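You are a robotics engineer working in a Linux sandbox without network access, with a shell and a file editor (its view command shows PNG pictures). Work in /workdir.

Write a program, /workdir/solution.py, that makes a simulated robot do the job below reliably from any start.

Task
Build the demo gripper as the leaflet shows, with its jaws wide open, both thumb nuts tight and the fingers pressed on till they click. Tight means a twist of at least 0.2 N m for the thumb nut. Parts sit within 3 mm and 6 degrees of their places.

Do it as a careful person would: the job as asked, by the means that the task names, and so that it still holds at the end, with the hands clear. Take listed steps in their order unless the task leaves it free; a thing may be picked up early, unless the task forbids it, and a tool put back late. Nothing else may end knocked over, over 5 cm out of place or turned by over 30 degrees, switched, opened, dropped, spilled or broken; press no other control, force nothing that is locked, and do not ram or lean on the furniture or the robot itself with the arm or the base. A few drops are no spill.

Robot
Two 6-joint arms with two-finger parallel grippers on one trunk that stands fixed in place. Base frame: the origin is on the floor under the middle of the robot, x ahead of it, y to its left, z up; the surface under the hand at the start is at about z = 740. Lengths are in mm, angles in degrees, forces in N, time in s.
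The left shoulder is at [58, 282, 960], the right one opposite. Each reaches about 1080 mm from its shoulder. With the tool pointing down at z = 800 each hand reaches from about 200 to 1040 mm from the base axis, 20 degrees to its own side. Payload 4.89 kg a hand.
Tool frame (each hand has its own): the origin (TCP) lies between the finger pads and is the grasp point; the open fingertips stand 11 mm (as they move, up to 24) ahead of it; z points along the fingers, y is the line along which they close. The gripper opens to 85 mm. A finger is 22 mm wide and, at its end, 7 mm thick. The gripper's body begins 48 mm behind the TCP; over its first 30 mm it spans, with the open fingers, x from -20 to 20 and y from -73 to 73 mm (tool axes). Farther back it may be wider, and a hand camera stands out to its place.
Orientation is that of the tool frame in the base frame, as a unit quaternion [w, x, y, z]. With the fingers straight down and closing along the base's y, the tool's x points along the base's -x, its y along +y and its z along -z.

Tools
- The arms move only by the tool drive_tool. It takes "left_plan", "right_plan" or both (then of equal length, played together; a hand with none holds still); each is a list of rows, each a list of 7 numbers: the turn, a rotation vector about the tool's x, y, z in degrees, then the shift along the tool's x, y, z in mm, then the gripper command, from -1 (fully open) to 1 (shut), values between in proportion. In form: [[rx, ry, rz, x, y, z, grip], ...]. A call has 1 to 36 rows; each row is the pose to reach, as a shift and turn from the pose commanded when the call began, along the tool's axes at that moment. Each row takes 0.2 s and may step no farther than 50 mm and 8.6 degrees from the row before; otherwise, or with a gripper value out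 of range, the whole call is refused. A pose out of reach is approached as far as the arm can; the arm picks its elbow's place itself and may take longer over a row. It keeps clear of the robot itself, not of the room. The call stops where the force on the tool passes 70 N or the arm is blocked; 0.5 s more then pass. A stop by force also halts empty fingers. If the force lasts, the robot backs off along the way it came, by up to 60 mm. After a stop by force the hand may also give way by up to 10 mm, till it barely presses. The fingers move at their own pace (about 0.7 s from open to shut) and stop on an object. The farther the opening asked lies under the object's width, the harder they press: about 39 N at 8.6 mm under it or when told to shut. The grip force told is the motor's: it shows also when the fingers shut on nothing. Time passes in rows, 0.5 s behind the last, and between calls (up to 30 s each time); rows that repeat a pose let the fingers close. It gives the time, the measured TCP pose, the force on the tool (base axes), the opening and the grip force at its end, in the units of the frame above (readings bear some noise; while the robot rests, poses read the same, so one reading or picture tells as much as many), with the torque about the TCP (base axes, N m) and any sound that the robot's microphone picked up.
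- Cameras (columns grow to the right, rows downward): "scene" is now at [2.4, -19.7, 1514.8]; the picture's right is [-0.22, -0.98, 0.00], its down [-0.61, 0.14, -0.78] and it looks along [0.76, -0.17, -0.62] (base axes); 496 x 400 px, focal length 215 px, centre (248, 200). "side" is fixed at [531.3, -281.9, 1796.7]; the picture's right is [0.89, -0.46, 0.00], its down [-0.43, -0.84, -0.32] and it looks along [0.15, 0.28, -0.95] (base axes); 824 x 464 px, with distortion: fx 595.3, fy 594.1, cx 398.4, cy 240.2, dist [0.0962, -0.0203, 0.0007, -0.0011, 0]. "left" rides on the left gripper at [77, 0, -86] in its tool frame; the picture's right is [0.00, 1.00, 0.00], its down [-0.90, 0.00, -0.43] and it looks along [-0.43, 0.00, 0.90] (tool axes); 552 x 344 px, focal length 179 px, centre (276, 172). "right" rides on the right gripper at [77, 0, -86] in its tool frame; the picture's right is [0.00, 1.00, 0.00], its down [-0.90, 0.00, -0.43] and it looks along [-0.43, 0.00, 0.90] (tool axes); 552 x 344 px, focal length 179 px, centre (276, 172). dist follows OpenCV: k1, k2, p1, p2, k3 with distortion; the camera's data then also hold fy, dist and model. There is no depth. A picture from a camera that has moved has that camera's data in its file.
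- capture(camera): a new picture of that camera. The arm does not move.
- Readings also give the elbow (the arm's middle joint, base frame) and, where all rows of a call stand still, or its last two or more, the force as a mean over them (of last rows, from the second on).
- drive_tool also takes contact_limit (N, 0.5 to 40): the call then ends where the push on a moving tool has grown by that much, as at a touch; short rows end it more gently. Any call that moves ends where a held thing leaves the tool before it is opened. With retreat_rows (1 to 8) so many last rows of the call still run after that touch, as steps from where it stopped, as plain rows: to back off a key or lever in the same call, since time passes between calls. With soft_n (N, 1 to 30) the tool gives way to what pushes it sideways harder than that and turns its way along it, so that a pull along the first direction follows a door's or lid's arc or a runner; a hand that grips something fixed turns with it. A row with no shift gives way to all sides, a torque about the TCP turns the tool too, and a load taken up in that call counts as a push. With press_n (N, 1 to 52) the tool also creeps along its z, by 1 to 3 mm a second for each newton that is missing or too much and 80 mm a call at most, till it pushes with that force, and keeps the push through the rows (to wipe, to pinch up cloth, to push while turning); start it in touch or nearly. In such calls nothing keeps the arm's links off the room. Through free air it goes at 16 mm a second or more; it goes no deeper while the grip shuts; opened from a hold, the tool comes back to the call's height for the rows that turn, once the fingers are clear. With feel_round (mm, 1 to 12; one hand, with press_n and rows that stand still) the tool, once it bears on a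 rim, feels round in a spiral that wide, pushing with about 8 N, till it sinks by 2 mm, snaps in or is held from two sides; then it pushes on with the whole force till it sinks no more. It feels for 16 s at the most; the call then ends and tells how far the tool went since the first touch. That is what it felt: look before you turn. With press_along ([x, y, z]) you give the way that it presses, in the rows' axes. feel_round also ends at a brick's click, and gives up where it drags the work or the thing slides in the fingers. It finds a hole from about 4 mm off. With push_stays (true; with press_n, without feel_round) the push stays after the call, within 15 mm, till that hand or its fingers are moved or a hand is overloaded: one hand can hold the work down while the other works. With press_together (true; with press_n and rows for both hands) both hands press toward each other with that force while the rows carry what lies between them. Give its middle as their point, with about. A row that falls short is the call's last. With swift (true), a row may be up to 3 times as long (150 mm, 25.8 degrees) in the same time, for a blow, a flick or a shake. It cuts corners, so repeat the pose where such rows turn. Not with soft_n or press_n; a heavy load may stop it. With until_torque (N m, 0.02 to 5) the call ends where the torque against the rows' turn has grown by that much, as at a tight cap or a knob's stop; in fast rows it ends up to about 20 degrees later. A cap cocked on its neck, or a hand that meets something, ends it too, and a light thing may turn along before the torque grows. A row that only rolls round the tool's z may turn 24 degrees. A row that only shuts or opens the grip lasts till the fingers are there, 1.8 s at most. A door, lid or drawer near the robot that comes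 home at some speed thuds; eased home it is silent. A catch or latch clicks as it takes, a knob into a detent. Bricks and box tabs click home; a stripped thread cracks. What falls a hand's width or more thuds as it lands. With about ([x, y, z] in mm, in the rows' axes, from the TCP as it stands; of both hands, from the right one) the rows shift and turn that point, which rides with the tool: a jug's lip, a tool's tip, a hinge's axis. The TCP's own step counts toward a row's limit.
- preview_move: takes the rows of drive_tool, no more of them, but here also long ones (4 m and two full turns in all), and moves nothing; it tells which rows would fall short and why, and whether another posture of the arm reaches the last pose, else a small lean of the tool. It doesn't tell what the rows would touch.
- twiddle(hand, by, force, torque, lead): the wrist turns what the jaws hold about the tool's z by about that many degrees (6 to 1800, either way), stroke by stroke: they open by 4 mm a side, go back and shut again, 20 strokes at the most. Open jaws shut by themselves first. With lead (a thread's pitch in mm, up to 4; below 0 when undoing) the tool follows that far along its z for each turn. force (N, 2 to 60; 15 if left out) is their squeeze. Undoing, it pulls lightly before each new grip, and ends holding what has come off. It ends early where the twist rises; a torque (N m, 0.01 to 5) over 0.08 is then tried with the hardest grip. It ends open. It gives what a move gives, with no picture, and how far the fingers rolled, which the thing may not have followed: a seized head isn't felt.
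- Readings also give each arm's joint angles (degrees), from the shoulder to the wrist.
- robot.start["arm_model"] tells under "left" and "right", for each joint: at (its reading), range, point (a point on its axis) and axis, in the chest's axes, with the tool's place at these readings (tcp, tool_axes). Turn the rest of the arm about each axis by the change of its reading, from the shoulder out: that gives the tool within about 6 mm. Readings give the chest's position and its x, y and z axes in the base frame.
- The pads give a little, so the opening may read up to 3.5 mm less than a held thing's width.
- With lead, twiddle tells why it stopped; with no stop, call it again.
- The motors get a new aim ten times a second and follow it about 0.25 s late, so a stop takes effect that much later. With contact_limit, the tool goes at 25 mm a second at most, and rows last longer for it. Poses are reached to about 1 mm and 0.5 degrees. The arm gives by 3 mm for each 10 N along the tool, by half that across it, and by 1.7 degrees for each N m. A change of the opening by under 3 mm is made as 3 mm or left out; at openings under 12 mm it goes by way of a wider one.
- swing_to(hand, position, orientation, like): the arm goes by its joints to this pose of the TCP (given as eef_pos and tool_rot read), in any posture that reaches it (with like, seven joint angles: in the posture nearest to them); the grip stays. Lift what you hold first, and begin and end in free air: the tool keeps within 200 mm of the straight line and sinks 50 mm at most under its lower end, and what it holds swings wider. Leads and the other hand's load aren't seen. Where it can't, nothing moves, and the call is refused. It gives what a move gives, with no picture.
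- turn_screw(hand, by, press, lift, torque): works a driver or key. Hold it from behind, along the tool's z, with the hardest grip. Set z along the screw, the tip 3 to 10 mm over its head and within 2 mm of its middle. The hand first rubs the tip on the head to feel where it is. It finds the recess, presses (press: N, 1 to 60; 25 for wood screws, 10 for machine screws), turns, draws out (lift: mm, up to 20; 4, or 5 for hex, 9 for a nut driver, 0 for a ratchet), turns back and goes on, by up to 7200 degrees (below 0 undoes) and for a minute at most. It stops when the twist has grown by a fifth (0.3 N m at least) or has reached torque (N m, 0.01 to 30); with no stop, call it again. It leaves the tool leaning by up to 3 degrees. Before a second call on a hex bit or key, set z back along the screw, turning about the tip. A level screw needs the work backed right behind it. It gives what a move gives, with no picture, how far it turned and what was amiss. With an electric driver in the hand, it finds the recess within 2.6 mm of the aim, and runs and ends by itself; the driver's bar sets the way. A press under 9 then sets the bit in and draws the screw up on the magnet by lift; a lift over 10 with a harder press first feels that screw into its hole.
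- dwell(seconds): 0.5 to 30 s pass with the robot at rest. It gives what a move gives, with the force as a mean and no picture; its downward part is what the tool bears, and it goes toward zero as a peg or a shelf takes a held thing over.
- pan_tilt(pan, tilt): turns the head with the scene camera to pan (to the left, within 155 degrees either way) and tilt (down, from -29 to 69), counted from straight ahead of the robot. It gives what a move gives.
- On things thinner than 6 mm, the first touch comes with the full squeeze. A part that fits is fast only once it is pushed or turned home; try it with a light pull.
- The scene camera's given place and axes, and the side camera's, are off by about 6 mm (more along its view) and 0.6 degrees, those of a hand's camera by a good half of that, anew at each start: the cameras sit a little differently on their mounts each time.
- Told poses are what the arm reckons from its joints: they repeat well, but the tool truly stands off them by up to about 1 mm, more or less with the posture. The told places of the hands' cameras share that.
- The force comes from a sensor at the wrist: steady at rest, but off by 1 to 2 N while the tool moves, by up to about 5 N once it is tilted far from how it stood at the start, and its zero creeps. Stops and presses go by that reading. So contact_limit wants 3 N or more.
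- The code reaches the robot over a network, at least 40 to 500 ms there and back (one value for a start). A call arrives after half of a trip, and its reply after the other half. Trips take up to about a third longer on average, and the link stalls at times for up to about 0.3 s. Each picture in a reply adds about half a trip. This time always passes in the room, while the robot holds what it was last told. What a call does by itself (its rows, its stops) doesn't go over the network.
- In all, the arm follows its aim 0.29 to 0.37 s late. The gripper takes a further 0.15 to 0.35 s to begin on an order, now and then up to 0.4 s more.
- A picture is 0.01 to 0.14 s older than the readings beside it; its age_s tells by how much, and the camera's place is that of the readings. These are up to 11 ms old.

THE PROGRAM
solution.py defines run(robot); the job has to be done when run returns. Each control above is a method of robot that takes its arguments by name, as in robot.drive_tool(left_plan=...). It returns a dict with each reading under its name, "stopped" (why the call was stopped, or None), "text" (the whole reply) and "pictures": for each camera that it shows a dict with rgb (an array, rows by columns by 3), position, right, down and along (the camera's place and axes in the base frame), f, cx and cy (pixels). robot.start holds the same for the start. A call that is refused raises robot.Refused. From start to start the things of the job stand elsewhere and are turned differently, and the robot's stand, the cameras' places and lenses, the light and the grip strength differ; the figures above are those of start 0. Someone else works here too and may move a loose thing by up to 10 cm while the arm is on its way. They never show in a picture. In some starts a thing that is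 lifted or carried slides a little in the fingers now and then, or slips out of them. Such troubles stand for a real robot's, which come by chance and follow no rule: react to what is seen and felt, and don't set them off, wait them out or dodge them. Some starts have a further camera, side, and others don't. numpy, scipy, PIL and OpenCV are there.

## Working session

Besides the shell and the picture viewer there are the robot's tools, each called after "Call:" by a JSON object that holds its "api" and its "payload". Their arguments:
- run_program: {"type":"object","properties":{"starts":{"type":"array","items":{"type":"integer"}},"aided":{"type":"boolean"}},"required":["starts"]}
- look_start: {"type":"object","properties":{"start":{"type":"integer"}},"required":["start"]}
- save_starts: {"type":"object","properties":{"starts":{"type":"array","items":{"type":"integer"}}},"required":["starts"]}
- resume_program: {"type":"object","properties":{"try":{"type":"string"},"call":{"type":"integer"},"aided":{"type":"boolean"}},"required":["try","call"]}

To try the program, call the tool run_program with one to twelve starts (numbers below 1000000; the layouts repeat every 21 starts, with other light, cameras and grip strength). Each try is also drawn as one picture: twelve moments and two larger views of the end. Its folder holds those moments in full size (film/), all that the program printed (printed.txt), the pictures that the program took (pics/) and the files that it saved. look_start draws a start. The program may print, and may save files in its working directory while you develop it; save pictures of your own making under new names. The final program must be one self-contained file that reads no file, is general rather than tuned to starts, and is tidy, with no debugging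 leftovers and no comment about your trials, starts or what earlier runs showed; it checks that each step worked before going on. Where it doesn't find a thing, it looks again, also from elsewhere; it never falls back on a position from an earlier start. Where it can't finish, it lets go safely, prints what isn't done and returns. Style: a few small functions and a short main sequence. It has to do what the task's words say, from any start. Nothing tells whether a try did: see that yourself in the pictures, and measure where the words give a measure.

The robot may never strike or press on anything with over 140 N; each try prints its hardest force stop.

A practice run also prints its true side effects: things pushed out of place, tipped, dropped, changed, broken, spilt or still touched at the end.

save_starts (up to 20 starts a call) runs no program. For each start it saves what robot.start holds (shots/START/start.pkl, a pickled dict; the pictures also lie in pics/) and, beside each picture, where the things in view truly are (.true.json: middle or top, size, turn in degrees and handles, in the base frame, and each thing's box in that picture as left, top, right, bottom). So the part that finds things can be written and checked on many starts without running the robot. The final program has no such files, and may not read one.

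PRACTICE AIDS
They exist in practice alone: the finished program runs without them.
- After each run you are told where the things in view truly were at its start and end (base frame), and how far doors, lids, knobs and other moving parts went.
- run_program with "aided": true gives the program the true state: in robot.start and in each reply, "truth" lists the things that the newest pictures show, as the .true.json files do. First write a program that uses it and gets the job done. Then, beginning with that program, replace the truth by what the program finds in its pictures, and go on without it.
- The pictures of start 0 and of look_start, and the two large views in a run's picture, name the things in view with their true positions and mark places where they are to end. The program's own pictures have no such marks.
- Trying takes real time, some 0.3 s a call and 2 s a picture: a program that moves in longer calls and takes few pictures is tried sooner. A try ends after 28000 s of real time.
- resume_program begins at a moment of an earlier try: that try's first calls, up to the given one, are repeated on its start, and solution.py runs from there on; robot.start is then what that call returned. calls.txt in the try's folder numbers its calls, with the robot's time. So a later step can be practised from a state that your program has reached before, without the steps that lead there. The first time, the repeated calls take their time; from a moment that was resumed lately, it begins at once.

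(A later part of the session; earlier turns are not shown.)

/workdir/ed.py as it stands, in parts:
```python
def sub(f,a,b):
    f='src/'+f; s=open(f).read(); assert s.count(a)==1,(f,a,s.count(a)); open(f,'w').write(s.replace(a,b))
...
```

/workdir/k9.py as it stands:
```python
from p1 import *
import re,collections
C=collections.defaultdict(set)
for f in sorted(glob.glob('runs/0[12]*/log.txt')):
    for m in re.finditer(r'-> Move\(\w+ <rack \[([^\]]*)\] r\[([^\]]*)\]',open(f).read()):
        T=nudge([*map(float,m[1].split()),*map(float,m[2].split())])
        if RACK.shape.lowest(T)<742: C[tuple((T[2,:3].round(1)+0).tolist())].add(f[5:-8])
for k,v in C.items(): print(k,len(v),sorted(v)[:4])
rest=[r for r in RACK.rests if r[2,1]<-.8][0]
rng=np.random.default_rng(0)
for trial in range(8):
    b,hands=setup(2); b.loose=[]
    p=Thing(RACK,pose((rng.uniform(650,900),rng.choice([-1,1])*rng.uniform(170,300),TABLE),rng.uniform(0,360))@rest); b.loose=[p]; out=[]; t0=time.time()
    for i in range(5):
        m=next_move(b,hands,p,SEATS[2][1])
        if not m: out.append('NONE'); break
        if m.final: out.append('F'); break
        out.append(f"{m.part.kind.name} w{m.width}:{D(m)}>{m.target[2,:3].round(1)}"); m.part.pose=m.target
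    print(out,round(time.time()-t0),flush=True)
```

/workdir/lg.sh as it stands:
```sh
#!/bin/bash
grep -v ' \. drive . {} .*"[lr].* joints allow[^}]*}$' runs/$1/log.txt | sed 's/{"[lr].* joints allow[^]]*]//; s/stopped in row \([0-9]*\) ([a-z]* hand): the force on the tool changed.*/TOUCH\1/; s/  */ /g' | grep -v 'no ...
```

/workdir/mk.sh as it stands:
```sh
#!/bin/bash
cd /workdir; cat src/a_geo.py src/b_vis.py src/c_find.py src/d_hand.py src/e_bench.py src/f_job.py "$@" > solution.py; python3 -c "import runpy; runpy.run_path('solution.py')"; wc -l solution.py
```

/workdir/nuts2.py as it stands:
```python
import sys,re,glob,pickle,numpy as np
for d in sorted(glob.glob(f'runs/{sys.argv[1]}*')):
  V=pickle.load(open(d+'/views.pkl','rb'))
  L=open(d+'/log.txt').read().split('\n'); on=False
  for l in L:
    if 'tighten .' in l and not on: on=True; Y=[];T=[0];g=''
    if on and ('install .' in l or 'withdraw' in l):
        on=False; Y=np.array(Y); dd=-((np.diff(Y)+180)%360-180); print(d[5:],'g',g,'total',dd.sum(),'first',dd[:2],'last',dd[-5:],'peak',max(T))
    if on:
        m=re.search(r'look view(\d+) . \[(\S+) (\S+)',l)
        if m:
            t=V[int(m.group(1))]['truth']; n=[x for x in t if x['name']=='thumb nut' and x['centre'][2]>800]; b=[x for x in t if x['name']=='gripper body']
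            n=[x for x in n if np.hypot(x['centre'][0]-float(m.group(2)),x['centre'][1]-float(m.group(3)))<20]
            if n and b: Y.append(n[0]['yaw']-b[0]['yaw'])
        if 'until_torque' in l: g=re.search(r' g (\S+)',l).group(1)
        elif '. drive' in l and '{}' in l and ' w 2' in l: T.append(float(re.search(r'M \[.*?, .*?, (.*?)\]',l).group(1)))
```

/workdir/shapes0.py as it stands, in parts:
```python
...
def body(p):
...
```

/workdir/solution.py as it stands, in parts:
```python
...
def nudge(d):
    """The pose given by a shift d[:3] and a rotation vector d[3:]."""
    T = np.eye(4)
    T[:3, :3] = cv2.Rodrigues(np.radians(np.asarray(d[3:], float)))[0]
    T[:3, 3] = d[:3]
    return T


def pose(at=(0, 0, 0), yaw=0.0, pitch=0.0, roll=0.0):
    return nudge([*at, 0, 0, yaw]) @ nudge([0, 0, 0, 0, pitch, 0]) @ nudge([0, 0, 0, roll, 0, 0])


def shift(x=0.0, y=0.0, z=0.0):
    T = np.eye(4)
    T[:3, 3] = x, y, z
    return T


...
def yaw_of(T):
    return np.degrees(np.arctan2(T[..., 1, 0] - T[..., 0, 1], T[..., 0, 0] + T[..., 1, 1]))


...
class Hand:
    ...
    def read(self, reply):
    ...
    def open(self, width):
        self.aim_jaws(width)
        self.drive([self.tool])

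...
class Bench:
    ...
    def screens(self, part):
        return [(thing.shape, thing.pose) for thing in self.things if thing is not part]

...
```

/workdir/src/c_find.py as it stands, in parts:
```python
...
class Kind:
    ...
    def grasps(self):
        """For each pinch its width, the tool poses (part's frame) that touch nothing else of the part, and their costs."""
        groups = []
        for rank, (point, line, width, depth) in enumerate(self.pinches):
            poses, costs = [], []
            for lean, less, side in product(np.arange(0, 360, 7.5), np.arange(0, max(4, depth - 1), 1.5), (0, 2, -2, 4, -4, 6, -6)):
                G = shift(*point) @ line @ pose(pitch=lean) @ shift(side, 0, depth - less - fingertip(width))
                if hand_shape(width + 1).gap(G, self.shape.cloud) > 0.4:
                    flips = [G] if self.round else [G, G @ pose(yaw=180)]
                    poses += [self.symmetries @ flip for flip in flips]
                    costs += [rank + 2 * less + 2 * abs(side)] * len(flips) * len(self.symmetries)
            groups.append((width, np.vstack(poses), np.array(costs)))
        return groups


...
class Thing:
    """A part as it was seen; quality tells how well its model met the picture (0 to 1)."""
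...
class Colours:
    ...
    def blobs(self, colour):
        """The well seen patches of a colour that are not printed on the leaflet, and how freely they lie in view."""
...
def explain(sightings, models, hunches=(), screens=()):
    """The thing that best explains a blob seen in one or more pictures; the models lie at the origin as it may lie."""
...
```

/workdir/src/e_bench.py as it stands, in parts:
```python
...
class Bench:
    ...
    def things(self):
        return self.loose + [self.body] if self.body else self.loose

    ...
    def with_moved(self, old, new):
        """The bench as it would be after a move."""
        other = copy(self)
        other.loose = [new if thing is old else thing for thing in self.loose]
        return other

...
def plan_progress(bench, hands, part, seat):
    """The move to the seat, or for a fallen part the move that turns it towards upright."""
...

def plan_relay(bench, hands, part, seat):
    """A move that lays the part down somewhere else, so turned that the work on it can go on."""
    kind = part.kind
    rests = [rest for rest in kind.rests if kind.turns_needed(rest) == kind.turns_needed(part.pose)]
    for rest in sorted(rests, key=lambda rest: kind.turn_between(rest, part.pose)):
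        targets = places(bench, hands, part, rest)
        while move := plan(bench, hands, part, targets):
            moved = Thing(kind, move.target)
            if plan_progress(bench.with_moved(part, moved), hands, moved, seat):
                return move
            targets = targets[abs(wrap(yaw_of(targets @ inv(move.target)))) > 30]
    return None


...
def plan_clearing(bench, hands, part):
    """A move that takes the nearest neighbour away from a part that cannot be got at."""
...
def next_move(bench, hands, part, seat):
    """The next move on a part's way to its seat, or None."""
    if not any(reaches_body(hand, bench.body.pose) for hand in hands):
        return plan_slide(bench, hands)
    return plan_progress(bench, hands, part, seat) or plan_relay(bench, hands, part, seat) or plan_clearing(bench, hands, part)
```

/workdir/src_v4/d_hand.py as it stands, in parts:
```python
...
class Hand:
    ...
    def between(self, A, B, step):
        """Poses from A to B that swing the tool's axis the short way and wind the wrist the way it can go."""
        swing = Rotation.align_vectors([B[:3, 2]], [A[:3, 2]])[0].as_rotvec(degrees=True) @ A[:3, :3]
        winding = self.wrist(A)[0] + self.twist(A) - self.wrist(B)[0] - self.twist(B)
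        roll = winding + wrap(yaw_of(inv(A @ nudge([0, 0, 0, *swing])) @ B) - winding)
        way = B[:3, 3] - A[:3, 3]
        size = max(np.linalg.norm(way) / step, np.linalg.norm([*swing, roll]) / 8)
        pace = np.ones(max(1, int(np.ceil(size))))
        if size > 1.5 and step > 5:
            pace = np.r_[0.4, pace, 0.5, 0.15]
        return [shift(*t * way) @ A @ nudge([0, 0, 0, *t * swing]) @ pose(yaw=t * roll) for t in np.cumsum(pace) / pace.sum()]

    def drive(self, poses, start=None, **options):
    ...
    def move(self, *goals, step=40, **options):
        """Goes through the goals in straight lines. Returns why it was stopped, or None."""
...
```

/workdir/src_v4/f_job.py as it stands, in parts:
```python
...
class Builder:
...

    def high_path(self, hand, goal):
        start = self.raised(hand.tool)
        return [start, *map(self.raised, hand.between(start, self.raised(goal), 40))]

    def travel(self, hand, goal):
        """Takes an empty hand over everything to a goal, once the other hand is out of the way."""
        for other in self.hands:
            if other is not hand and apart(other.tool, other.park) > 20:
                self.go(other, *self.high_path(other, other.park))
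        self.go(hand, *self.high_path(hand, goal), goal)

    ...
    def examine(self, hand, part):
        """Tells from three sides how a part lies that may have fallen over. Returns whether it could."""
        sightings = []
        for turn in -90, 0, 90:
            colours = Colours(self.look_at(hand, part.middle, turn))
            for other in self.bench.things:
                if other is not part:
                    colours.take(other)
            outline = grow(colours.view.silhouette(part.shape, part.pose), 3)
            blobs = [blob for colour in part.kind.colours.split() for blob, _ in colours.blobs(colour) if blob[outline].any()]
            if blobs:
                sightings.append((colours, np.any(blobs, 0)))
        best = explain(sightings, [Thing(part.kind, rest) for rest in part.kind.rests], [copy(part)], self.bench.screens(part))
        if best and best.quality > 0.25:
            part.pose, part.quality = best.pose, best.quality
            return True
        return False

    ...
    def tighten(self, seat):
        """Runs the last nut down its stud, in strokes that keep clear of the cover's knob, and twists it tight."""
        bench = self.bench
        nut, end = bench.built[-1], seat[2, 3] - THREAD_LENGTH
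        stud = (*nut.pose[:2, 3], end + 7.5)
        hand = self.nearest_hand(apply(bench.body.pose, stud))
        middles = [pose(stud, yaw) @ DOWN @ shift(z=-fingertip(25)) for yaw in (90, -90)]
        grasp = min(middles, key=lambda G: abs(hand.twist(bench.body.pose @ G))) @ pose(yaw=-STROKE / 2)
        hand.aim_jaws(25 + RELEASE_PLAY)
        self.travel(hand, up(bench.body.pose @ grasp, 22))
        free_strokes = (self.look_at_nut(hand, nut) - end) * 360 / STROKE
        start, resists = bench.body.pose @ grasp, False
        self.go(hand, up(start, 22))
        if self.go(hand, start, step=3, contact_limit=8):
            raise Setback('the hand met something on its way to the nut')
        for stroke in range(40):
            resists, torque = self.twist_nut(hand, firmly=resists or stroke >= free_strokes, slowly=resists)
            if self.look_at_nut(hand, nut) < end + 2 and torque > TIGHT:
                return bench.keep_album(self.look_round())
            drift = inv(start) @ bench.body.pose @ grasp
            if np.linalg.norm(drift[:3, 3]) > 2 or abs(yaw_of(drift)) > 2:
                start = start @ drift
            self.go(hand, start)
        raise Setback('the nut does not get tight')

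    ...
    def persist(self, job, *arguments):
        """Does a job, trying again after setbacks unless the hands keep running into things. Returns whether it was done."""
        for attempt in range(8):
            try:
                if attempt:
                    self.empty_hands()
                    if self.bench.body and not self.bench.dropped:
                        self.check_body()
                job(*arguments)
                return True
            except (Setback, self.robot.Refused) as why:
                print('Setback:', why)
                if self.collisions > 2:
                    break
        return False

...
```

```bash
cd /workdir && cat > e4.py <<'EOF'
from ed import *
sub('e_bench.py', '''def plan_relay(bench, hands, part, seat):
    """A move that lays the part down somewhere else, so turned that the work on it can go on."""''',
'''def plan_relay(bench, hands, part, seat, twice=False):
    """A move that lays the part down somewhere else, so turned that the work on it can go on, or else a second such move."""''')
sub('e_bench.py', '''            if plan_progress(bench.with_moved(part, moved), hands, moved, seat):
''', '''            if (plan_relay if twice else plan_progress)(bench.with_moved(part, moved), hands, moved, seat):
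''')
sub('e_bench.py', '''    return plan_progress(bench, hands, part, seat) or plan_relay(bench, hands, part, seat) or plan_clearing(bench, hands, part)''',
'''    return (plan_progress(bench, hands, part, seat) or plan_relay(bench, hands, part, seat)
            or plan_relay(bench, hands, part, seat, twice=True) or plan_clearing(bench, hands, part))''')
EOF
python3 e4.py; python3 k9.py | tail -8; ./mk.sh src/z_dev.py
```

```text
['rack w15:l1/1>[-0.4 -0.9  0. ]', 'rack w15:r46/68>[1. 0. 0.]', 'rack w12:r52/38>[0. 0. 1.]', 'F'] 34
['rack w15:r46/68>[1. 0. 0.]', 'rack w12:r22/68>[0. 0. 1.]', 'F'] 6
['rack w15:l1/1>[-0.4 -0.9  0. ]', 'rack w15:l46/68>[1. 0. 0.]', 'rack w12:r22/68>[0. 0. 1.]', 'F'] 25
['rack w15:l53/60>[1. 0. 0.]', 'rack w12:l60/30>[0. 0. 1.]', 'F'] 6
['rack w15:l46/68>[1. 0. 0.]', 'rack w12:r22/68>[0. 0. 1.]', 'F'] 5
['rack w15:r1/1>[-0.4 -0.9  0. ]', 'rack w15:r61/52>[1. 0. 0.]', 'rack w12:l52/38>[0. 0. 1.]', 'F'] 26
['rack w15:r46/68>[1. 0. 0.]', 'rack w12:r52/38>[0. 0. 1.]', 'F'] 6
['rack w15:l1/1>[-0.4 -0.9  0. ]', 'rack w15:l53/60>[1. 0. 0.]', 'rack w12:l60/30>[0. 0. 1.]', 'F'] 26
1765 solution.py
```

Call:
{"api": "run_program", "payload": {"starts": [107,108,109,110,111,112,113,114,115,116,117,118], "aided": true}}

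```text
start 107: the program ran to its end; ended at 1507 s after 589 calls; force stops 0; side effects: none; picture: runs/026_start107/film.png
truly, at the start (base frame, mm): gripper body middle [832.0, -114.0, 779.0], turned -109.0 degrees; flanged bush middle [715.0, -116.0, 746.0], turned -126.0 degrees; pinion gear middle [623.0, 71.0, 745.0], turned -122.0 degrees; jaw rack middle [672.0, 194.0, 759.0], turned -3.0 degrees; jaw rack middle [729.0, 61.0, 759.0], turned -84.0 degrees; gripper cover middle [951.0, 107.0, 750.0], turned 62.0 degrees; thumb nut middle [947.0, -283.0, 747.0], turned -163.0 degrees; gripper finger middle [771.0, -294.0, 771.0], turned -132.0 degrees; thumb nut middle [729.0, -224.0, 747.0], turned -93.0 degrees; gripper finger middle [773.0, -372.0, 771.0], turned 101.0 degrees
truly, at the end (base frame, mm): gripper body middle [831.0, -114.0, 779.0], turned -109.0 degrees; flanged bush middle [831.0, -114.0, 792.0], turned -129.0 degrees; pinion gear middle [831.0, -114.0, 793.0], turned -169.0 degrees; jaw rack middle [833.0, -89.0, 802.0], turned -109.0 degrees; jaw rack middle [830.0, -139.0, 802.0], turned 71.0 degrees; gripper cover middle [831.0, -114.0, 809.0], turned 71.0 degrees; thumb nut middle [866.0, -126.0, 812.0], turned -175.0 degrees; gripper finger middle [847.0, -69.0, 836.0], turned -109.0 degrees; thumb nut middle [796.0, -102.0, 812.0], turned -107.0 degrees; gripper finger middle [816.0, -159.0, 836.0], turned 71.0 degrees
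Setback: the bush slipped out of the right hand
 search bush v 19 true [([-40, 110, 6], 0)] found None
Setback: the cover slipped out of the left hand
 search cover v 61 true [] found None
The gripper is built.
robot time 1507.1 calls 589 picks 12 cpu 261

start 108: the program ran to its end; ended at 1386 s after 581 calls; force stops 0; side effects: none; picture: runs/026_start108/film.png
truly, at the start (base frame, mm): gripper body middle [864.0, -106.0, 779.0], turned 0.0 degrees; flanged bush middle [808.0, 4.0, 746.0], turned 152.0 degrees; pinion gear middle [645.0, 76.0, 745.0], turned -22.0 degrees; jaw rack middle [677.0, 254.0, 759.0], turned -139.0 degrees; jaw rack middle [722.0, -52.0, 759.0], turned 110.0 degrees; gripper cover middle [785.0, 117.0, 750.0], turned 130.0 degrees; thumb nut middle [653.0, -73.0, 747.0], turned -151.0 degrees; gripper finger middle [725.0, -289.0, 771.0], turned -15.0 degrees; thumb nut middle [719.0, -138.0, 747.0], turned -109.0 degrees; gripper finger middle [873.0, -321.0, 771.0], turned -39.0 degrees
truly, at the end (base frame, mm): gripper body middle [845.0, -144.0, 779.0], turned 0.0 degrees; flanged bush middle [845.0, -144.0, 792.0], turned 152.0 degrees; pinion gear middle [845.0, -144.0, 793.0], turned 32.0 degrees; jaw rack middle [869.0, -137.0, 802.0], turned -180.0 degrees; jaw rack middle [822.0, -151.0, 802.0], turned 0.0 degrees; gripper cover middle [845.0, -145.0, 809.0], turned 180.0 degrees; thumb nut middle [844.0, -107.0, 812.0], turned -142.0 degrees; gripper finger middle [798.0, -144.0, 836.0], turned 0.0 degrees; thumb nut middle [845.0, -181.0, 812.0], turned -101.0 degrees; gripper finger middle [892.0, -144.0, 836.0], turned -179.0 degrees
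The gripper is built.
robot time 1386.4 calls 581 picks 11 cpu 187

start 109: the program ran to its end; ended at 1299 s after 553 calls; force stops 0; side effects: none; picture: runs/026_start109/film.png
truly, at the start (base frame, mm): gripper body middle [799.0, -13.0, 779.0], turned -76.0 degrees; flanged bush middle [705.0, -76.0, 746.0], turned 64.0 degrees; pinion gear middle [746.0, 287.0, 745.0], turned 75.0 degrees; jaw rack middle [748.0, 121.0, 759.0], turned -35.0 degrees; jaw rack middle [635.0, -94.0, 759.0], turned 142.0 degrees; gripper cover middle [928.0, 231.0, 750.0], turned -24.0 degrees; thumb nut middle [802.0, -173.0, 747.0], turned 129.0 degrees; gripper finger middle [722.0, -267.0, 771.0], turned 27.0 degrees; thumb nut middle [837.0, -228.0, 747.0], turned 38.0 degrees; gripper finger middle [902.0, 5.0, 771.0], turned 55.0 degrees
truly, at the end (base frame, mm): gripper body middle [797.0, -13.0, 779.0], turned -77.0 degrees; flanged bush middle [797.0, -13.0, 792.0], turned 61.0 degrees; pinion gear middle [797.0, -13.0, 793.0], turned 74.0 degrees; jaw rack middle [809.0, -35.0, 802.0], turned 103.0 degrees; jaw rack middle [785.0, 9.0, 802.0], turned -77.0 degrees; gripper cover middle [797.0, -13.0, 809.0], turned -77.0 degrees; thumb nut middle [833.0, -5.0, 812.0], turned 103.0 degrees; gripper finger middle [808.0, -60.0, 836.0], turned 103.0 degrees; thumb nut middle [761.0, -22.0, 812.0], turned 13.0 degrees; gripper finger middle [786.0, 33.0, 836.0], turned -78.0 degrees
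The gripper is built.
robot time 1298.8 calls 553 picks 10 cpu 182

start 110: the program ran to its end; ended at 1578 s after 579 calls; force stops 0; side effects: none; picture: runs/026_start110/film.png
truly, at the start (base frame, mm): gripper body middle [815.0, -53.0, 779.0], turned -140.0 degrees; flanged bush middle [730.0, 281.0, 746.0], turned 70.0 degrees; pinion gear middle [835.0, 159.0, 745.0], turned -89.0 degrees; jaw rack middle [983.0, 111.0, 759.0], turned -80.0 degrees; jaw rack middle [681.0, 241.0, 759.0], turned 79.0 degrees; gripper cover middle [878.0, 368.0, 750.0], turned -151.0 degrees; thumb nut middle [766.0, 223.0, 747.0], turned 171.0 degrees; gripper finger middle [696.0, -253.0, 771.0], turned -161.0 degrees; thumb nut middle [660.0, 145.0, 747.0], turned 94.0 degrees; gripper finger middle [627.0, -76.0, 771.0], turned 7.0 degrees
truly, at the end (base frame, mm): gripper body middle [814.0, -50.0, 779.0], turned -150.0 degrees; flanged bush middle [814.0, -50.0, 792.0], turned 40.0 degrees; pinion gear middle [814.0, -50.0, 793.0], turned -116.0 degrees; jaw rack middle [831.0, -33.0, 802.0], turned -150.0 degrees; jaw rack middle [798.0, -68.0, 802.0], turned 30.0 degrees; gripper cover middle [814.0, -51.0, 809.0], turned -151.0 degrees; thumb nut middle [833.0, -82.0, 812.0], turned 76.0 degrees; gripper finger middle [855.0, -27.0, 836.0], turned -150.0 degrees; thumb nut middle [795.0, -18.0, 812.0], turned 54.0 degrees; gripper finger middle [775.0, -73.0, 836.0], turned 30.0 degrees
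Setback: the nut is no longer where it was seen
The gripper is built.
robot time 1577.5 calls 579 picks 10 cpu 186

start 111: the program ran to its end; ended at 1648 s after 693 calls; force stops 0; side effects: none; picture: runs/026_start111/film.png
truly, at the start (base frame, mm): gripper body middle [720.0, -350.0, 779.0], turned -140.0 degrees; flanged bush middle [849.0, -182.0, 746.0], turned 4.0 degrees; pinion gear middle [780.0, 168.0, 745.0], turned -80.0 degrees; jaw rack middle [774.0, 314.0, 759.0], turned 123.0 degrees; jaw rack middle [962.0, -35.0, 759.0], turned 105.0 degrees; gripper cover middle [922.0, 160.0, 750.0], turned -139.0 degrees; thumb nut middle [760.0, 31.0, 747.0], turned -144.0 degrees; gripper finger middle [901.0, 52.0, 771.0], turned 103.0 degrees; thumb nut middle [832.0, -10.0, 747.0], turned -145.0 degrees; gripper finger middle [792.0, -163.0, 771.0], turned 96.0 degrees
truly, at the end (base frame, mm): gripper body middle [719.0, -349.0, 779.0], turned -141.0 degrees; flanged bush middle [719.0, -349.0, 792.0], turned -18.0 degrees; pinion gear middle [720.0, -349.0, 793.0], turned -171.0 degrees; jaw rack middle [734.0, -329.0, 802.0], turned -141.0 degrees; jaw rack middle [706.0, -370.0, 802.0], turned 39.0 degrees; gripper cover middle [719.0, -350.0, 809.0], turned -141.0 degrees; thumb nut middle [743.0, -378.0, 812.0], turned 163.0 degrees; gripper finger middle [757.0, -320.0, 836.0], turned -141.0 degrees; thumb nut middle [696.0, -321.0, 812.0], turned 171.0 degrees; gripper finger middle [683.0, -379.0, 836.0], turned 39.0 degrees
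Setback: the rack is not between the pads as it should be
Setback: the finger slipped out of the right hand
 search finger v 172 true [] found None
The gripper is built.
robot time 1647.6 calls 693 picks 15 cpu 243

start 112: the program ran to its end; ended at 1689 s after 585 calls; force stops 0; side effects: none; picture: runs/026_start112/film.png
truly, at the start (base frame, mm): gripper body middle [779.0, -72.0, 779.0], turned 153.0 degrees; flanged bush middle [771.0, -236.0, 746.0], turned -40.0 degrees; pinion gear middle [691.0, 297.0, 745.0], turned -142.0 degrees; jaw rack middle [824.0, 63.0, 759.0], turned -84.0 degrees; jaw rack middle [664.0, 220.0, 759.0], turned 136.0 degrees; gripper cover middle [909.0, 200.0, 750.0], turned -178.0 degrees; thumb nut middle [775.0, 138.0, 747.0], turned 142.0 degrees; gripper finger middle [902.0, -56.0, 771.0], turned 125.0 degrees; thumb nut middle [618.0, -135.0, 747.0], turned 48.0 degrees; gripper finger middle [821.0, -229.0, 771.0], turned -19.0 degrees
truly, at the end (base frame, mm): gripper body middle [779.0, -72.0, 779.0], turned 152.0 degrees; flanged bush middle [779.0, -72.0, 792.0], turned -54.0 degrees; pinion gear middle [779.0, -73.0, 793.0], turned -86.0 degrees; jaw rack middle [755.0, -67.0, 802.0], turned -28.0 degrees; jaw rack middle [804.0, -77.0, 802.0], turned 152.0 degrees; gripper cover middle [779.0, -72.0, 809.0], turned 152.0 degrees; thumb nut middle [762.0, -105.0, 812.0], turned 62.0 degrees; gripper finger middle [738.0, -50.0, 836.0], turned -28.0 degrees; thumb nut middle [796.0, -40.0, 812.0], turned 26.0 degrees; gripper finger middle [821.0, -94.0, 836.0], turned 152.0 degrees
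Setback: the bush is not between the pads as it should be
Setback: the finger slipped out of the left hand
 search finger v 149 true [([-58, 110, 31], 0)] found None
The gripper is built.
robot time 1688.9 calls 585 picks 10 cpu 284

start 113: the program ran to its end; ended at 1465 s after 601 calls; force stops 0; side effects: none; picture: runs/026_start113/film.png
truly, at the start (base frame, mm): gripper body middle [839.0, 90.0, 779.0], turned -84.0 degrees; flanged bush middle [934.0, 185.0, 746.0], turned 171.0 degrees; pinion gear middle [747.0, 331.0, 745.0], turned -144.0 degrees; jaw rack middle [690.0, 290.0, 759.0], turned -84.0 degrees; jaw rack middle [712.0, 185.0, 759.0], turned 10.0 degrees; gripper cover middle [902.0, 338.0, 750.0], turned -3.0 degrees; thumb nut middle [905.0, -153.0, 747.0], turned 91.0 degrees; gripper finger middle [841.0, -59.0, 771.0], turned -95.0 degrees; thumb nut middle [949.0, 52.0, 747.0], turned -4.0 degrees; gripper finger middle [884.0, -228.0, 771.0], turned -66.0 degrees
truly, at the end (base frame, mm): gripper body middle [838.0, 90.0, 779.0], turned -84.0 degrees; flanged bush middle [838.0, 90.0, 792.0], turned 161.0 degrees; pinion gear middle [838.0, 90.0, 793.0], turned -144.0 degrees; jaw rack middle [848.0, 68.0, 802.0], turned 96.0 degrees; jaw rack middle [829.0, 113.0, 802.0], turned -85.0 degrees; gripper cover middle [838.0, 91.0, 809.0], turned -84.0 degrees; thumb nut middle [801.0, 86.0, 812.0], turned 74.0 degrees; gripper finger middle [843.0, 44.0, 836.0], turned 96.0 degrees; thumb nut middle [875.0, 94.0, 812.0], turned 3.0 degrees; gripper finger middle [834.0, 137.0, 836.0], turned -83.0 degrees
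The gripper is built.
robot time 1464.5 calls 601 picks 13 cpu 180

start 114: the program ran to its end; ended at 1473 s after 609 calls; force stops 0; side effects: none; picture: runs/026_start114/film.png
truly, at the start (base frame, mm): gripper body middle [683.0, -253.0, 779.0], turned -59.0 degrees; flanged bush middle [654.0, -108.0, 746.0], turned 81.0 degrees; pinion gear middle [697.0, 168.0, 745.0], turned 28.0 degrees; jaw rack middle [800.0, 149.0, 759.0], turned -157.0 degrees; jaw rack middle [877.0, 1.0, 759.0], turned -126.0 degrees; gripper cover middle [804.0, 317.0, 750.0], turned -47.0 degrees; thumb nut middle [801.0, -161.0, 747.0], turned 172.0 degrees; gripper finger middle [862.0, -67.0, 771.0], turned -177.0 degrees; thumb nut middle [838.0, -266.0, 747.0], turned -11.0 degrees; gripper finger middle [895.0, -340.0, 771.0], turned -155.0 degrees
truly, at the end (base frame, mm): gripper body middle [676.0, -253.0, 779.0], turned -64.0 degrees; flanged bush middle [676.0, -253.0, 792.0], turned 40.0 degrees; pinion gear middle [676.0, -253.0, 793.0], turned -4.0 degrees; jaw rack middle [693.0, -271.0, 802.0], turned 116.0 degrees; jaw rack middle [660.0, -234.0, 802.0], turned -64.0 degrees; gripper cover middle [677.0, -253.0, 809.0], turned -64.0 degrees; thumb nut middle [643.0, -269.0, 812.0], turned 116.0 degrees; gripper finger middle [698.0, -295.0, 836.0], turned 117.0 degrees; thumb nut middle [709.0, -236.0, 812.0], turned -23.0 degrees; gripper finger middle [656.0, -210.0, 836.0], turned -64.0 degrees
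Setback: the bush is not between the pads as it should be
The gripper is built.
robot time 1473.0 calls 609 picks 12 cpu 194

start 115: the program ran to its end; ended at 1495 s after 594 calls; force stops 0; side effects: none; picture: runs/026_start115/film.png
truly, at the start (base frame, mm): gripper body middle [861.0, -19.0, 779.0], turned -105.0 degrees; flanged bush middle [687.0, -192.0, 746.0], turned -39.0 degrees; pinion gear middle [664.0, 77.0, 745.0], turned 108.0 degrees; jaw rack middle [714.0, 151.0, 759.0], turned -103.0 degrees; jaw rack middle [737.0, 45.0, 759.0], turned 78.0 degrees; gripper cover middle [852.0, 237.0, 750.0], turned -104.0 degrees; thumb nut middle [820.0, -177.0, 747.0], turned -112.0 degrees; gripper finger middle [795.0, -416.0, 771.0], turned -29.0 degrees; thumb nut middle [791.0, -341.0, 747.0], turned -132.0 degrees; gripper finger middle [698.0, -280.0, 771.0], turned 144.0 degrees
truly, at the end (base frame, mm): gripper body middle [813.0, -37.0, 779.0], turned -106.0 degrees; flanged bush middle [813.0, -37.0, 792.0], turned -68.0 degrees; pinion gear middle [813.0, -37.0, 793.0], turned 74.0 degrees; jaw rack middle [814.0, -61.0, 802.0], turned 74.0 degrees; jaw rack middle [813.0, -11.0, 802.0], turned -105.0 degrees; gripper cover middle [813.0, -37.0, 809.0], turned -105.0 degrees; thumb nut middle [849.0, -47.0, 812.0], turned -148.0 degrees; gripper finger middle [826.0, 9.0, 836.0], turned -107.0 degrees; thumb nut middle [778.0, -27.0, 812.0], turned -124.0 degrees; gripper finger middle [801.0, -82.0, 836.0], turned 74.0 degrees
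Setback: the bush is not between the pads as it should be
Setback: the bush does not sit in its place
 search bush v 41 true [([0, -1, 52], 0)] found ([-1, 0, 52], 5)
The gripper is built.
robot time 1494.9 calls 594 picks 10 cpu 217

start 116: the program ran to its end; ended at 1353 s after 544 calls; force stops 0; side effects: none; picture: runs/026_start116/film.png
truly, at the start (base frame, mm): gripper body middle [725.0, 32.0, 779.0], turned 151.0 degrees; flanged bush middle [732.0, 352.0, 746.0], turned 49.0 degrees; pinion gear middle [801.0, 222.0, 745.0], turned -41.0 degrees; jaw rack middle [649.0, 278.0, 759.0], turned -79.0 degrees; jaw rack middle [650.0, 162.0, 759.0], turned -13.0 degrees; gripper cover middle [843.0, 363.0, 750.0], turned -60.0 degrees; thumb nut middle [782.0, 160.0, 747.0], turned 150.0 degrees; gripper finger middle [597.0, 97.0, 771.0], turned 137.0 degrees; thumb nut middle [691.0, -197.0, 747.0], turned 99.0 degrees; gripper finger middle [911.0, 108.0, 771.0], turned -98.0 degrees
truly, at the end (base frame, mm): gripper body middle [722.0, 31.0, 779.0], turned 148.0 degrees; flanged bush middle [723.0, 31.0, 792.0], turned 29.0 degrees; pinion gear middle [723.0, 31.0, 793.0], turned -1.0 degrees; jaw rack middle [747.0, 24.0, 802.0], turned 148.0 degrees; jaw rack middle [699.0, 38.0, 802.0], turned -32.0 degrees; gripper cover middle [723.0, 31.0, 809.0], turned -33.0 degrees; thumb nut middle [703.0, 0.0, 812.0], turned 153.0 degrees; gripper finger middle [763.0, 6.0, 836.0], turned 148.0 degrees; thumb nut middle [742.0, 63.0, 812.0], turned 88.0 degrees; gripper finger middle [683.0, 56.0, 836.0], turned -33.0 degrees
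The gripper is built.
robot time 1353.1 calls 544 picks 10 cpu 177

start 117: the program ran to its end; ended at 1604 s after 601 calls; force stops 0; side effects: none; picture: runs/026_start117/film.png
truly, at the start (base frame, mm): gripper body middle [901.0, 104.0, 779.0], turned 152.0 degrees; flanged bush middle [729.0, 191.0, 746.0], turned 18.0 degrees; pinion gear middle [720.0, -126.0, 745.0], turned 87.0 degrees; jaw rack middle [672.0, 95.0, 759.0], turned -5.0 degrees; jaw rack middle [875.0, -18.0, 759.0], turned 177.0 degrees; gripper cover middle [839.0, 283.0, 750.0], turned -153.0 degrees; thumb nut middle [771.0, -168.0, 747.0], turned -138.0 degrees; gripper finger middle [743.0, -52.0, 771.0], turned -73.0 degrees; thumb nut middle [695.0, 42.0, 747.0], turned 170.0 degrees; gripper finger middle [703.0, -230.0, 771.0], turned 118.0 degrees
truly, at the end (base frame, mm): gripper body middle [836.0, 122.0, 779.0], turned 152.0 degrees; flanged bush middle [836.0, 122.0, 792.0], turned 20.0 degrees; pinion gear middle [836.0, 122.0, 793.0], turned -176.0 degrees; jaw rack middle [861.0, 117.0, 802.0], turned 152.0 degrees; jaw rack middle [813.0, 127.0, 802.0], turned -28.0 degrees; gripper cover middle [837.0, 122.0, 809.0], turned 152.0 degrees; thumb nut middle [819.0, 89.0, 812.0], turned -113.0 degrees; gripper finger middle [795.0, 144.0, 836.0], turned -29.0 degrees; thumb nut middle [854.0, 155.0, 812.0], turned 180.0 degrees; gripper finger middle [878.0, 99.0, 836.0], turned 152.0 degrees
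The gripper is built.
robot time 1603.9 calls 601 picks 13 cpu 190

start 118: the program ran to its end; ended at 1442 s after 591 calls; force stops 0; side effects: none; picture: runs/026_start118/film.png
truly, at the start (base frame, mm): gripper body middle [915.0, -68.0, 779.0], turned -118.0 degrees; flanged bush middle [724.0, 129.0, 746.0], turned 141.0 degrees; pinion gear middle [724.0, 394.0, 745.0], turned -148.0 degrees; jaw rack middle [623.0, 148.0, 759.0], turned -106.0 degrees; jaw rack middle [771.0, -32.0, 759.0], turned 47.0 degrees; gripper cover middle [790.0, 251.0, 750.0], turned 94.0 degrees; thumb nut middle [646.0, -240.0, 747.0], turned 25.0 degrees; gripper finger middle [628.0, -89.0, 771.0], turned -58.0 degrees; thumb nut middle [647.0, -188.0, 747.0], turned 74.0 degrees; gripper finger middle [849.0, -191.0, 771.0], turned 171.0 degrees
truly, at the end (base frame, mm): gripper body middle [837.0, -106.0, 779.0], turned -121.0 degrees; flanged bush middle [837.0, -106.0, 792.0], turned 125.0 degrees; pinion gear middle [837.0, -106.0, 793.0], turned 120.0 degrees; jaw rack middle [844.0, -82.0, 802.0], turned -121.0 degrees; jaw rack middle [832.0, -130.0, 802.0], turned 60.0 degrees; gripper cover middle [837.0, -106.0, 809.0], turned 60.0 degrees; thumb nut middle [869.0, -125.0, 812.0], turned 16.0 degrees; gripper finger middle [862.0, -65.0, 836.0], turned -120.0 degrees; thumb nut middle [805.0, -87.0, 812.0], turned 51.0 degrees; gripper finger middle [814.0, -146.0, 836.0], turned 60.0 degrees
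The gripper is built.
robot time 1441.9 calls 591 picks 13 cpu 192
```

```bash
cd /workdir && for s in 111 112 114 115; do echo == $s; ./lg.sh 026_start$s | grep -B7 -A0 -m1 "SETBACK.*not between" | cut -c1-230;  ./lg.sh 026_start$s | grep -A8 -m1 "SETBACK.*not between" | grep -m1 -o "TRUE.*"; done; ./lg.sh 026_start115 | grep -B14 -m1 "SETBACK.*does not sit" | cut -c1-200; grep -o "^ *[0-9.]* #[0-9]* *-> True <body.*" runs/026_start110/log.txt | sed 's/  */ /g' | awk '{k=$(NF-1); gsub(/\]/,"",k); if (k-p>1 || p-k>1) print; p=k}'
```

```text
== 111
 242.1 #101 look view36 l [775.4 313.6 872.9] r[ 3.7 -179.7 0.3] 
 242.1 #101 -> (<rack [782.3 288.5 740.0] r[ 0. 0. 122.6] q0.71>, <nut [759.7 31.1 740.0] r[0. 0. 0.] q0.69>) 
 242.1 #101 -> <rack [782.3 288.5 740.0] r[ 0. 0. 122.6] q0.71> 
 242.1 #101 -> Move(left <rack [782.3 288.5 740.0] r[ 0. 0. 122.6] q0.71> w12+14 lean 0/0 twist 32/1 G[-0.0 -0.0 43.4] r[-127.3 -127.3 -0. ] -> [688.8 156.5 740.0] r[ 0. 0. 80.] False) 
 248.7 #103 look view37 l [782.6 288.8 828.2] r[-50.6 172.7 0.1] 
 248.7 #103 prefit [0.1 -1.0 0.0] r[0. 0. 0.1] 0.69
 252.3 #105 . drive l {'contact_limit': 8} at [783.5, 289.6, 783.5] F [0.0, -0.6, 0.3] M [0.08, 0.01, 0.0] w 25.9 g 0.0 
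 254.0 #106 !! SETBACK the rack is not between the pads as it should be
== 112
 131.1 #40 -> False <body [778.8 -72.3 740.0] r[ 0. 0. 152.6] q0.42> 
 131.1 #40 -> (<finger [820.3 -228.5 740.0] r[ 0. 0. -18.] q0.64>, <bush [771.5 -235.2 740.0] r[0. 0. 0.] q0.55>) (3.2s)
 131.1 #40 -> <bush [771.5 -235.2 740.0] r[0. 0. 0.] q0.55> (3.3s)
 131.1 #40 -> Move(right <bush [771.5 -235.2 740.0] r[0. 0. 0.] q0.55> w12+14 lean 0/0 twist -4/1 G[-0.0 0.0 27.4] r[ 0. 180. 0.] -> [778.8 -72.3 787.0] r[ 0. 0. 17.6] True) 
 138.6 #42 look view17 r [770.9 -235.4 812.5] r[ -0.1 -179.9 -0.1] 
 138.6 #42 prefit [-0.8 -0.4 0.0] r[0. 0. 0.] 0.62
 143.5 #44 . drive r {'contact_limit': 8} at [771.4, -235.7, 767.4] F [0.9, -0.2, 0.2] M [0.03, 0.12, -0.01] w 26.4 g 0.1 
 145.5 #45 !! SETBACK the bush is not between the pads as it should be
== 114
 122.0 #42 -> True <body [682.6 -252.6 740.0] r[ 0. 0. 120.6] q0.64> 
 122.0 #42 -> (<bush [654.7 -107.8 740.0] r[0. 0. 0.] q0.66>, <nut [800.3 -160.7 740.0] r[0. 0. 0.] q0.33>) 
 122.0 #42 -> <bush [654.7 -107.8 740.0] r[0. 0. 0.] q0.66> 
 122.0 #42 -> Move(right <bush [654.7 -107.8 740.0] r[0. 0. 0.] q0.66> w12+14 lean 0/0 twist -1/-2 G[-0.0 -0.0 27.4] r[-23.5 178.5 0. ] -> [682.6 -252.6 787.0] r[ 0. 0. -14.4] True) 
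 126.0 #44 look view17 r [654.7 -107.9 812.8] r[-23.5 178.3 0.1] 
 126.0 #44 prefit [-0.5 -0.6 0.0] r[0. 0. 0.] 0.56
 129.9 #46 . drive r {'contact_limit': 8} at [654.2, -108.1, 768.5] F [-1.1, 0.6, 0.3] M [-0.08, -0.16, 0.01] w 25.5 g 0.0 
 131.5 #47 !! SETBACK the bush is not between the pads as it should be
== 115
 171.2 #59 look view23 r [686.7 -192.4 860.5] r[-13.6 179.3 0.2] 
 171.2 #59 -> (<finger [699.1 -281.6 740.0] r[ 0. 0. 143.3] q0.43>, <bush [686.5 -191.9 740.0] r[0. 0. 0.] q0.61>, <nut [791.8 -341.3 740.0] r[0. 0. 0.] q0.69>, <nut [820.4 -176.5 740.0] r[0. 0. 0.] q0.80>) 
 171.2 #59 -> <bush [686.5 -191.9 740.0] r[0. 0. 0.] q0.61> 
 171.2 #59 -> Move(right <bush [686.5 -191.9 740.0] r[0. 0. 0.] q0.61> w12+14 lean 0/0 twist 22/-3 G[-0.0 -0.0 27.4] r[-46.6 173.9 0. ] -> [813.3 -36.4 787.0] r[ 0. 0. -15.5] True) 
 177.0 #61 look view24 r [685.9 -191.6 811.9] r[ 46.3 -173.8 0.2] 
 177.0 #61 prefit [-0.4 -0.2 0.0] r[0. 0. 0.] 0.79
 180.9 #63 . drive r {'contact_limit': 8} at [687.5, -192.3, 767.9] F [0.3, -0.2, -0.7] M [0.02, 0.05, 0.01] w 25.5 g 0.0 
 182.7 #64 !! SETBACK the bush is not between the pads as it should be
 250.6 #92 -> True [0.7 0.5 -0.3] r[-0.1 0.2 0.1] w12.0 
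 250.6 #92 -> True <body [813.2 -36.6 740.0] r[ 0. 0. 74.4] q0.76> 
 252.2 #93 lower . right [812.5 -37.3 814.7] r[-22.5 178.4 0.2] bush
 255.7 #94 . drive r {'contact_limit': 6} at [813.3, -36.8, 814.0] F [0.4, -0.4, 0.4] M [0.03, 0.02, 0.03] w 12.0 g 27.5 
 255.7 #94 -> True [-0.5 0.4 0.6] r[-0.3 0. 0. ] 
 258.4 #96 confirm . <bush [0.0 0.0 47.0] r[0. 0. 0.] q1.00>
 258.4 #96 look_round .
 264.2 #98 look view37 r [812.9 -36.8 894.4] r[153.5 93.6 0.4] 
 268.6 #100 look view38 r [813.2 -36.5 894.8] r[ -42.5 -174.9 -0.2] 
 273.1 #102 look view39 r [813.2 -36.7 894.0] r[ 93.9 -153.3 -0.2] 
 277.5 #104 look view40 r [813.1 -36.8 893.8] r[174.8 -42.2 0.4] 
 277.5 #104 -> True <body [813.3 -36.4 740.0] r[ 0. 0. 74.4] q0.67> 
 277.5 #104 -> (view37, view38, view39, view40) 
 277.5 #104 -> ([-0.4 -0.0 46.4] r[1.8 4.8 0. ], 0.60) 
 277.5 #104 !! SETBACK the bush does not sit in its place
 51.5 #12 -> True <body [814.4 -55.2 740.0] r[ 0. 0. 39.8] q0.63> 
 474.3 #172 -> True <body [814.2 -52.8 740.0] r[ 0. 0. 38.4] q0.61> 
 862.6 #314 -> True <body [815.1 -48.7 740.0] r[ 0. 0. 36.3] q0.63> 
 876.3 #319 -> True <body [815.3 -46.6 740.0] r[ 0. 0. 34.9] q0.63> 
 889.6 #324 -> True <body [815.4 -45.0 740.0] r[ 0. 0. 33.7] q0.63> 
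```

```bash
cd /workdir && for s in 111 112 114 115; do echo == $s; grep -B2 -m1 "SETBACK.*not between" runs/026_start$s/log.txt | sed 's/  */ /g' | cut -c1-150 | head -2;  ./lg.sh 026_start$s | grep -A45 -m1 "SETBACK.*not between" | grep  "Move" | cut -c1-120 | head -1; done; python3 nuts2.py 026 | cut -c1-200; ./lg.sh 026_start110 | awk -F'#' '{split($2,a," "); if (a[1]>=309 && a[1]<=326) print}' | grep -v look | cut -c1-200
```

```text
== 111
 248.7 #103 prefit [0.1 -1.0 0.0] r[0. 0. 0.1] 0.69
 252.3 #105 . drive l {'contact_limit': 8} at [783.5, 289.6, 783.5] F [0.0, -0.6, 0.3] M [0.08, 0.01, 0.0] w 25.9 g 0.0 
 318.7 #131 -> Move(right <rack [962.9 -59.7 740.0] r[ 0. 0. 105.] q0.58> w12+14 lean 22/22 twist 1/-5 G[0.0 7.6 43.4] r
== 112
 138.6 #42 prefit [-0.8 -0.4 0.0] r[0. 0. 0.] 0.62
 143.5 #44 . drive r {'contact_limit': 8} at [771.4, -235.7, 767.4] F [0.9, -0.2, 0.2] M [0.03, 0.12, -0.01] w 26.4 g 0.1 
 202.2 #65 -> Move(right <bush [754.1 -291.0 740.0] r[0. 0. 0.] q0.55> w12+14 lean 0/0 twist 0/2 G[-0.0 0.0 27.4] r[ 0. 
== 114
 126.0 #44 prefit [-0.5 -0.6 0.0] r[0. 0. 0.] 0.56
 129.9 #46 . drive r {'contact_limit': 8} at [654.2, -108.1, 768.5] F [-1.1, 0.6, 0.3] M [-0.08, -0.16, 0.01] w 25.5 g 0.0 
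 180.0 #67 -> Move(right <bush [697.4 -75.2 740.0] r[0. 0. 0.] q0.72> w12+14 lean 0/0 twist -3/-2 G[-0.0 -0.0 27.4] r[-2
== 115
 177.0 #61 prefit [-0.4 -0.2 0.0] r[0. 0. 0.] 0.79
 180.9 #63 . drive r {'contact_limit': 8} at [687.5, -192.3, 767.9] F [0.3, -0.2, -0.7] M [0.02, 0.05, 0.01] w 25.5 g 0.0 
 233.8 #84 -> Move(right <bush [752.1 -215.2 740.0] r[0. 0. 0.] q0.67> w12+14 lean 0/0 twist -6/-3 G[-0.0 0.0 27.4] r[ 0
026_start107 g 42.9 total 2184.0 first [ 99. 101.] last [100. 100. 101.  70.  13.] peak 0.36
026_start107 g 42.7 total 2183.0 first [100. 100.] last [100. 100. 100.  71.  11.] peak 0.29
026_start108 g 22.8 total 2183.0 first [ 99. 100.] last [100. 100.  99.  79.   9.] peak 0.28
026_start108 g 22.5 total 2181.0 first [100.  99.] last [100.  99.  99.  81.   8.] peak 0.27
026_start109 g 34.6 total 2203.0 first [100.  97.] last [100. 101.  99.  84.  27.] peak 0.25
026_start109 g 34.6 total 2184.0 first [ 99. 101.] last [100. 100. 100.  67.  17.] peak 0.34
026_start110 g 37.8 total 2184.0 first [100. 101.] last [ 97.  98. 102.  21.  14.] peak 0.33
026_start110 g 37.8 total 2182.0 first [100.  96.] last [100. 100.  98.  87.  11.] peak 0.36
026_start111 g 35.2 total 2181.0 first [100.  99.] last [ 99. 100. 100.   4.   9.] peak 0.34
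026_start111 g 35.9 total 2186.0 first [ 97. 100.] last [100. 100. 100.  87.  11.] peak 0.36
026_start112 g 31.4 total 2183.0 first [101. 100.] last [100. 100. 100.  75.  11.] peak 0.3
026_start112 g 32.4 total 2184.0 first [100. 100.] last [ 99. 100. 100.  79.  12.] peak 0.33
026_start113 g 24.8 total 2183.0 first [ 99. 101.] last [ 98. 100. 101.  74.  10.] peak 0.33
026_start113 g 24.5 total 2184.0 first [100. 100.] last [100. 100. 100.  73.  12.] peak 0.27
026_start114 g 27.9 total 2199.0 first [101. 100.] last [100. 101.  99.  84.  24.] peak 0.3
026_start114 g 28.2 total 2183.0 first [100. 100.] last [101. 100. 100.  67.  17.] peak 0.34
026_start115 g 27.8 total 2183.0 first [100. 100.] last [100.  99. 100.  75.   9.] peak 0.28
026_start115 g 28.3 total 2182.0 first [101.  95.] last [100. 101.  99.  83.   7.] peak 0.29
026_start116 g 35.6 total 2185.0 first [ 98. 100.] last [97. 99. 99. 12. 12.] peak 0.33
026_start116 g 35.7 total 2183.0 first [ 99. 100.] last [100. 100.  95.  99.  14.] peak 0.32
026_start117 g 27.7 total 2183.0 first [ 99. 100.] last [100. 100.  91.   7.  11.] peak 0.29
026_start117 g 27.9 total 2182.0 first [ 99. 100.] last [100.  99.  99. 100.   7.] peak 0.34
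026_start118 g 33.1 total 2183.0 first [100. 100.] last [101. 100.  94.  19.  13.] peak 0.34
026_start118 g 33.1 total 2183.0 first [101.  94.] last [100. 101.  99.  80.  10.] peak 0.3
 848.9 #309 -> True <body [815.3 -51.1 740.0] r[ 0. 0. 38.] q0.65> 
 848.9 #309 -> ([-0.0 37.1 65.6] r[ 0. 0. -0.], 0.59) 
 855.0 #310 twist_nut . right
 860.6 #312 . drive r {'until_torque': 0.17} at [791.9, -21.9, 836.6] F [-9.7, -4.9, 1.6] M [-0.05, 0.11, 0.05] w 25.0 g 37.6 
 862.6 #313 -> (False, 0.00) 
 862.6 #314 -> True <body [815.1 -48.7 740.0] r[ 0. 0. 36.3] q0.63> 
 862.6 #314 -> ([-0.0 37.1 65.4] r[ 0. 0. -0.], 0.57) 
 868.6 #315 twist_nut . right
 874.3 #317 . drive r {'until_torque': 0.17} at [792.7, -19.2, 836.4] F [-7.4, -4.2, 0.7] M [-0.08, 0.18, 0.04] w 25.3 g 37.3 
 876.3 #318 -> (False, 0.00) 
 876.3 #319 -> True <body [815.3 -46.6 740.0] r[ 0. 0. 34.9] q0.63> 
 876.3 #319 -> ([-0.0 37.1 65.0] r[ 0. 0. -0.], 0.60) 
 882.0 #320 twist_nut . right
 887.7 #322 . drive r {'until_torque': 0.17} at [793.8, -16.0, 836.3] F [-6.0, -3.4, -0.6] M [0.05, 0.29, 0.05] w 25.0 g 37.7 
 889.6 #323 -> (False, 0.00) 
 889.6 #324 -> True <body [815.4 -45.0 740.0] r[ 0. 0. 33.7] q0.63> 
 889.6 #324 -> ([-0.0 37.1 64.8] r[ 0. 0. -0.], 0.58) 
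 895.6 #325 twist_nut . right
```

```bash
cd /workdir && cat > e4.py <<'EOF'
from ed import *
sub('f_job.py', '''            if np.linalg.norm(drift[:3, 3]) > 2 or abs(yaw_of(drift)) > 2:
                start = start @ drift
''', '''            start = start @ (drift if np.linalg.norm(drift[:3, 3]) > 4 else pose(yaw=yaw_of(drift)))
''')
sub('f_job.py', '''        """Runs the last nut down its stud, in strokes that keep clear of the cover's knob, and twists it tight."""''',
'''        """Runs the last nut down its stud, in strokes that keep clear of the cover's knob, and twists it tight.

        The jaws centre the stud by themselves, so the hand follows only a large shift of the body.
        """''')
sub('e_bench.py', '''    """A move that lays the part down somewhere else, so turned that the work on it can go on, or else a second such move."""''',
'''    """A move that lays the part down elsewhere, so turned that the work (with twice: a second relay) can go on."""''')
sub('f_job.py', '''        """Does a job, trying again after setbacks unless the hands keep running into things. Returns whether it was done."""''',
'''        """Does a job, again after setbacks unless the hands keep running into things. Returns whether it was done."""''')
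sub('f_job.py', '''    def high_path(self, hand, goal):
''', '''    def high_path(self, hand, goal):
        """Poses that take an empty hand up, and over everything to above a goal."""
''')
sub('f_job.py', '''"""Takes an empty hand over everything to a goal, once''', '''"""Takes an empty hand to a goal, once''')
EOF
python3 e4.py; ./mk.sh; rm -rf src_v4; cp -r src src_v4; python3 -m pyflakes solution.py 2>&1 | head; awk 'length > 125 {print FNR": "length}' solution.py; grep -n -i "open(\|pickle\|truth\|debug\|trial\|start [0-9]" solution.py | grep -v "hand.open\|def open"; python3 - <<'EOF'
import ast,re
s=open('/workdir/solution.py').read(); t=ast.parse(s)
names=[n.name for n in ast.walk(t) if isinstance(n,(ast.FunctionDef,ast.ClassDef))]+[a.asname or a.name for n in ast.walk(t) if isinstance(n,(ast.Import,ast.ImportFrom)) for a in n.names]+[x.id for n in t.body if isinstance(n,ast.Assign) for x in ast.walk(n.targets[0]) if isinstance(x,ast.Name)]
print([n for n in names if len(re.findall(r'\b'+n+r'\b',s))<2])
EOF
```

```text
1647 solution.py
python3.13: No module named pyflakes
472: 132
746: 126
1372: 126
1375: 127
[]
```

```bash
cd /workdir && cat > e4.py <<'EOF'
from ed import *
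sub('c_find.py', '''            for lean, less, side in product(np.arange(0, 360, 7.5), np.arange(0, max(4, depth - 1), 1.5), (0, 2, -2, 4, -4, 6, -6)):
''', '''            shallower = np.arange(0, max(4, depth - 1), 1.5)
            for lean, less, side in product(np.arange(0, 360, 7.5), shallower, (0, 2, -2, 4, -4, 6, -6)):
''')
sub('d_hand.py', '''        return [shift(*t * way) @ A @ nudge([0, 0, 0, *t * swing]) @ pose(yaw=t * roll) for t in np.cumsum(pace) / pace.sum()]
''', '''        shares = np.cumsum(pace) / pace.sum()
        return [shift(*t * way) @ A @ nudge([0, 0, 0, *t * swing]) @ pose(yaw=t * roll) for t in shares]
''')
sub('f_job.py', '''            blobs = [blob for colour in part.kind.colours.split() for blob, _ in colours.blobs(colour) if blob[outline].any()]
''', '''            blobs = [blob for colour in part.kind.colours.split()
                     for blob, _ in colours.blobs(colour) if blob[outline].any()]
''')
sub('f_job.py', '''        best = explain(sightings, [Thing(part.kind, rest) for rest in part.kind.rests], [copy(part)], self.bench.screens(part))
''', '''        models = [Thing(part.kind, rest) for rest in part.kind.rests]
        best = explain(sightings, models, [copy(part)], self.bench.screens(part))
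''')
EOF
python3 e4.py; ./mk.sh; rm -rf src_v4; cp -r src src_v4; cp solution.py final_v4.py; tail -22 solution.py
```

```text
1651 solution.py
                    break
        return False

    def withdraw(self):
        self.empty_hands()
        for hand in self.hands:
            self.go(hand, *self.high_path(hand, hand.park))


def run(robot):
    builder = Builder(robot)
    jobs = [('finding the parts', builder.prepare)]
    for step in STEPS:
        for number in range(1, step.kind.count + 1):
            jobs.append((f'fitting {step.kind.name} {number}', builder.install, step, number))
            if step.kind is NUT:
                jobs.append((f'tightening nut {number}', builder.tighten, step.seat))
    jobs.append(('opening the jaws wide', builder.check_jaws))
    while jobs and builder.persist(*jobs[0][1:]):
        jobs.pop(0)
    builder.persist(builder.withdraw)
    print('Not done: ' + ', '.join(job[0] for job in jobs) if jobs else 'The gripper is built.')
```

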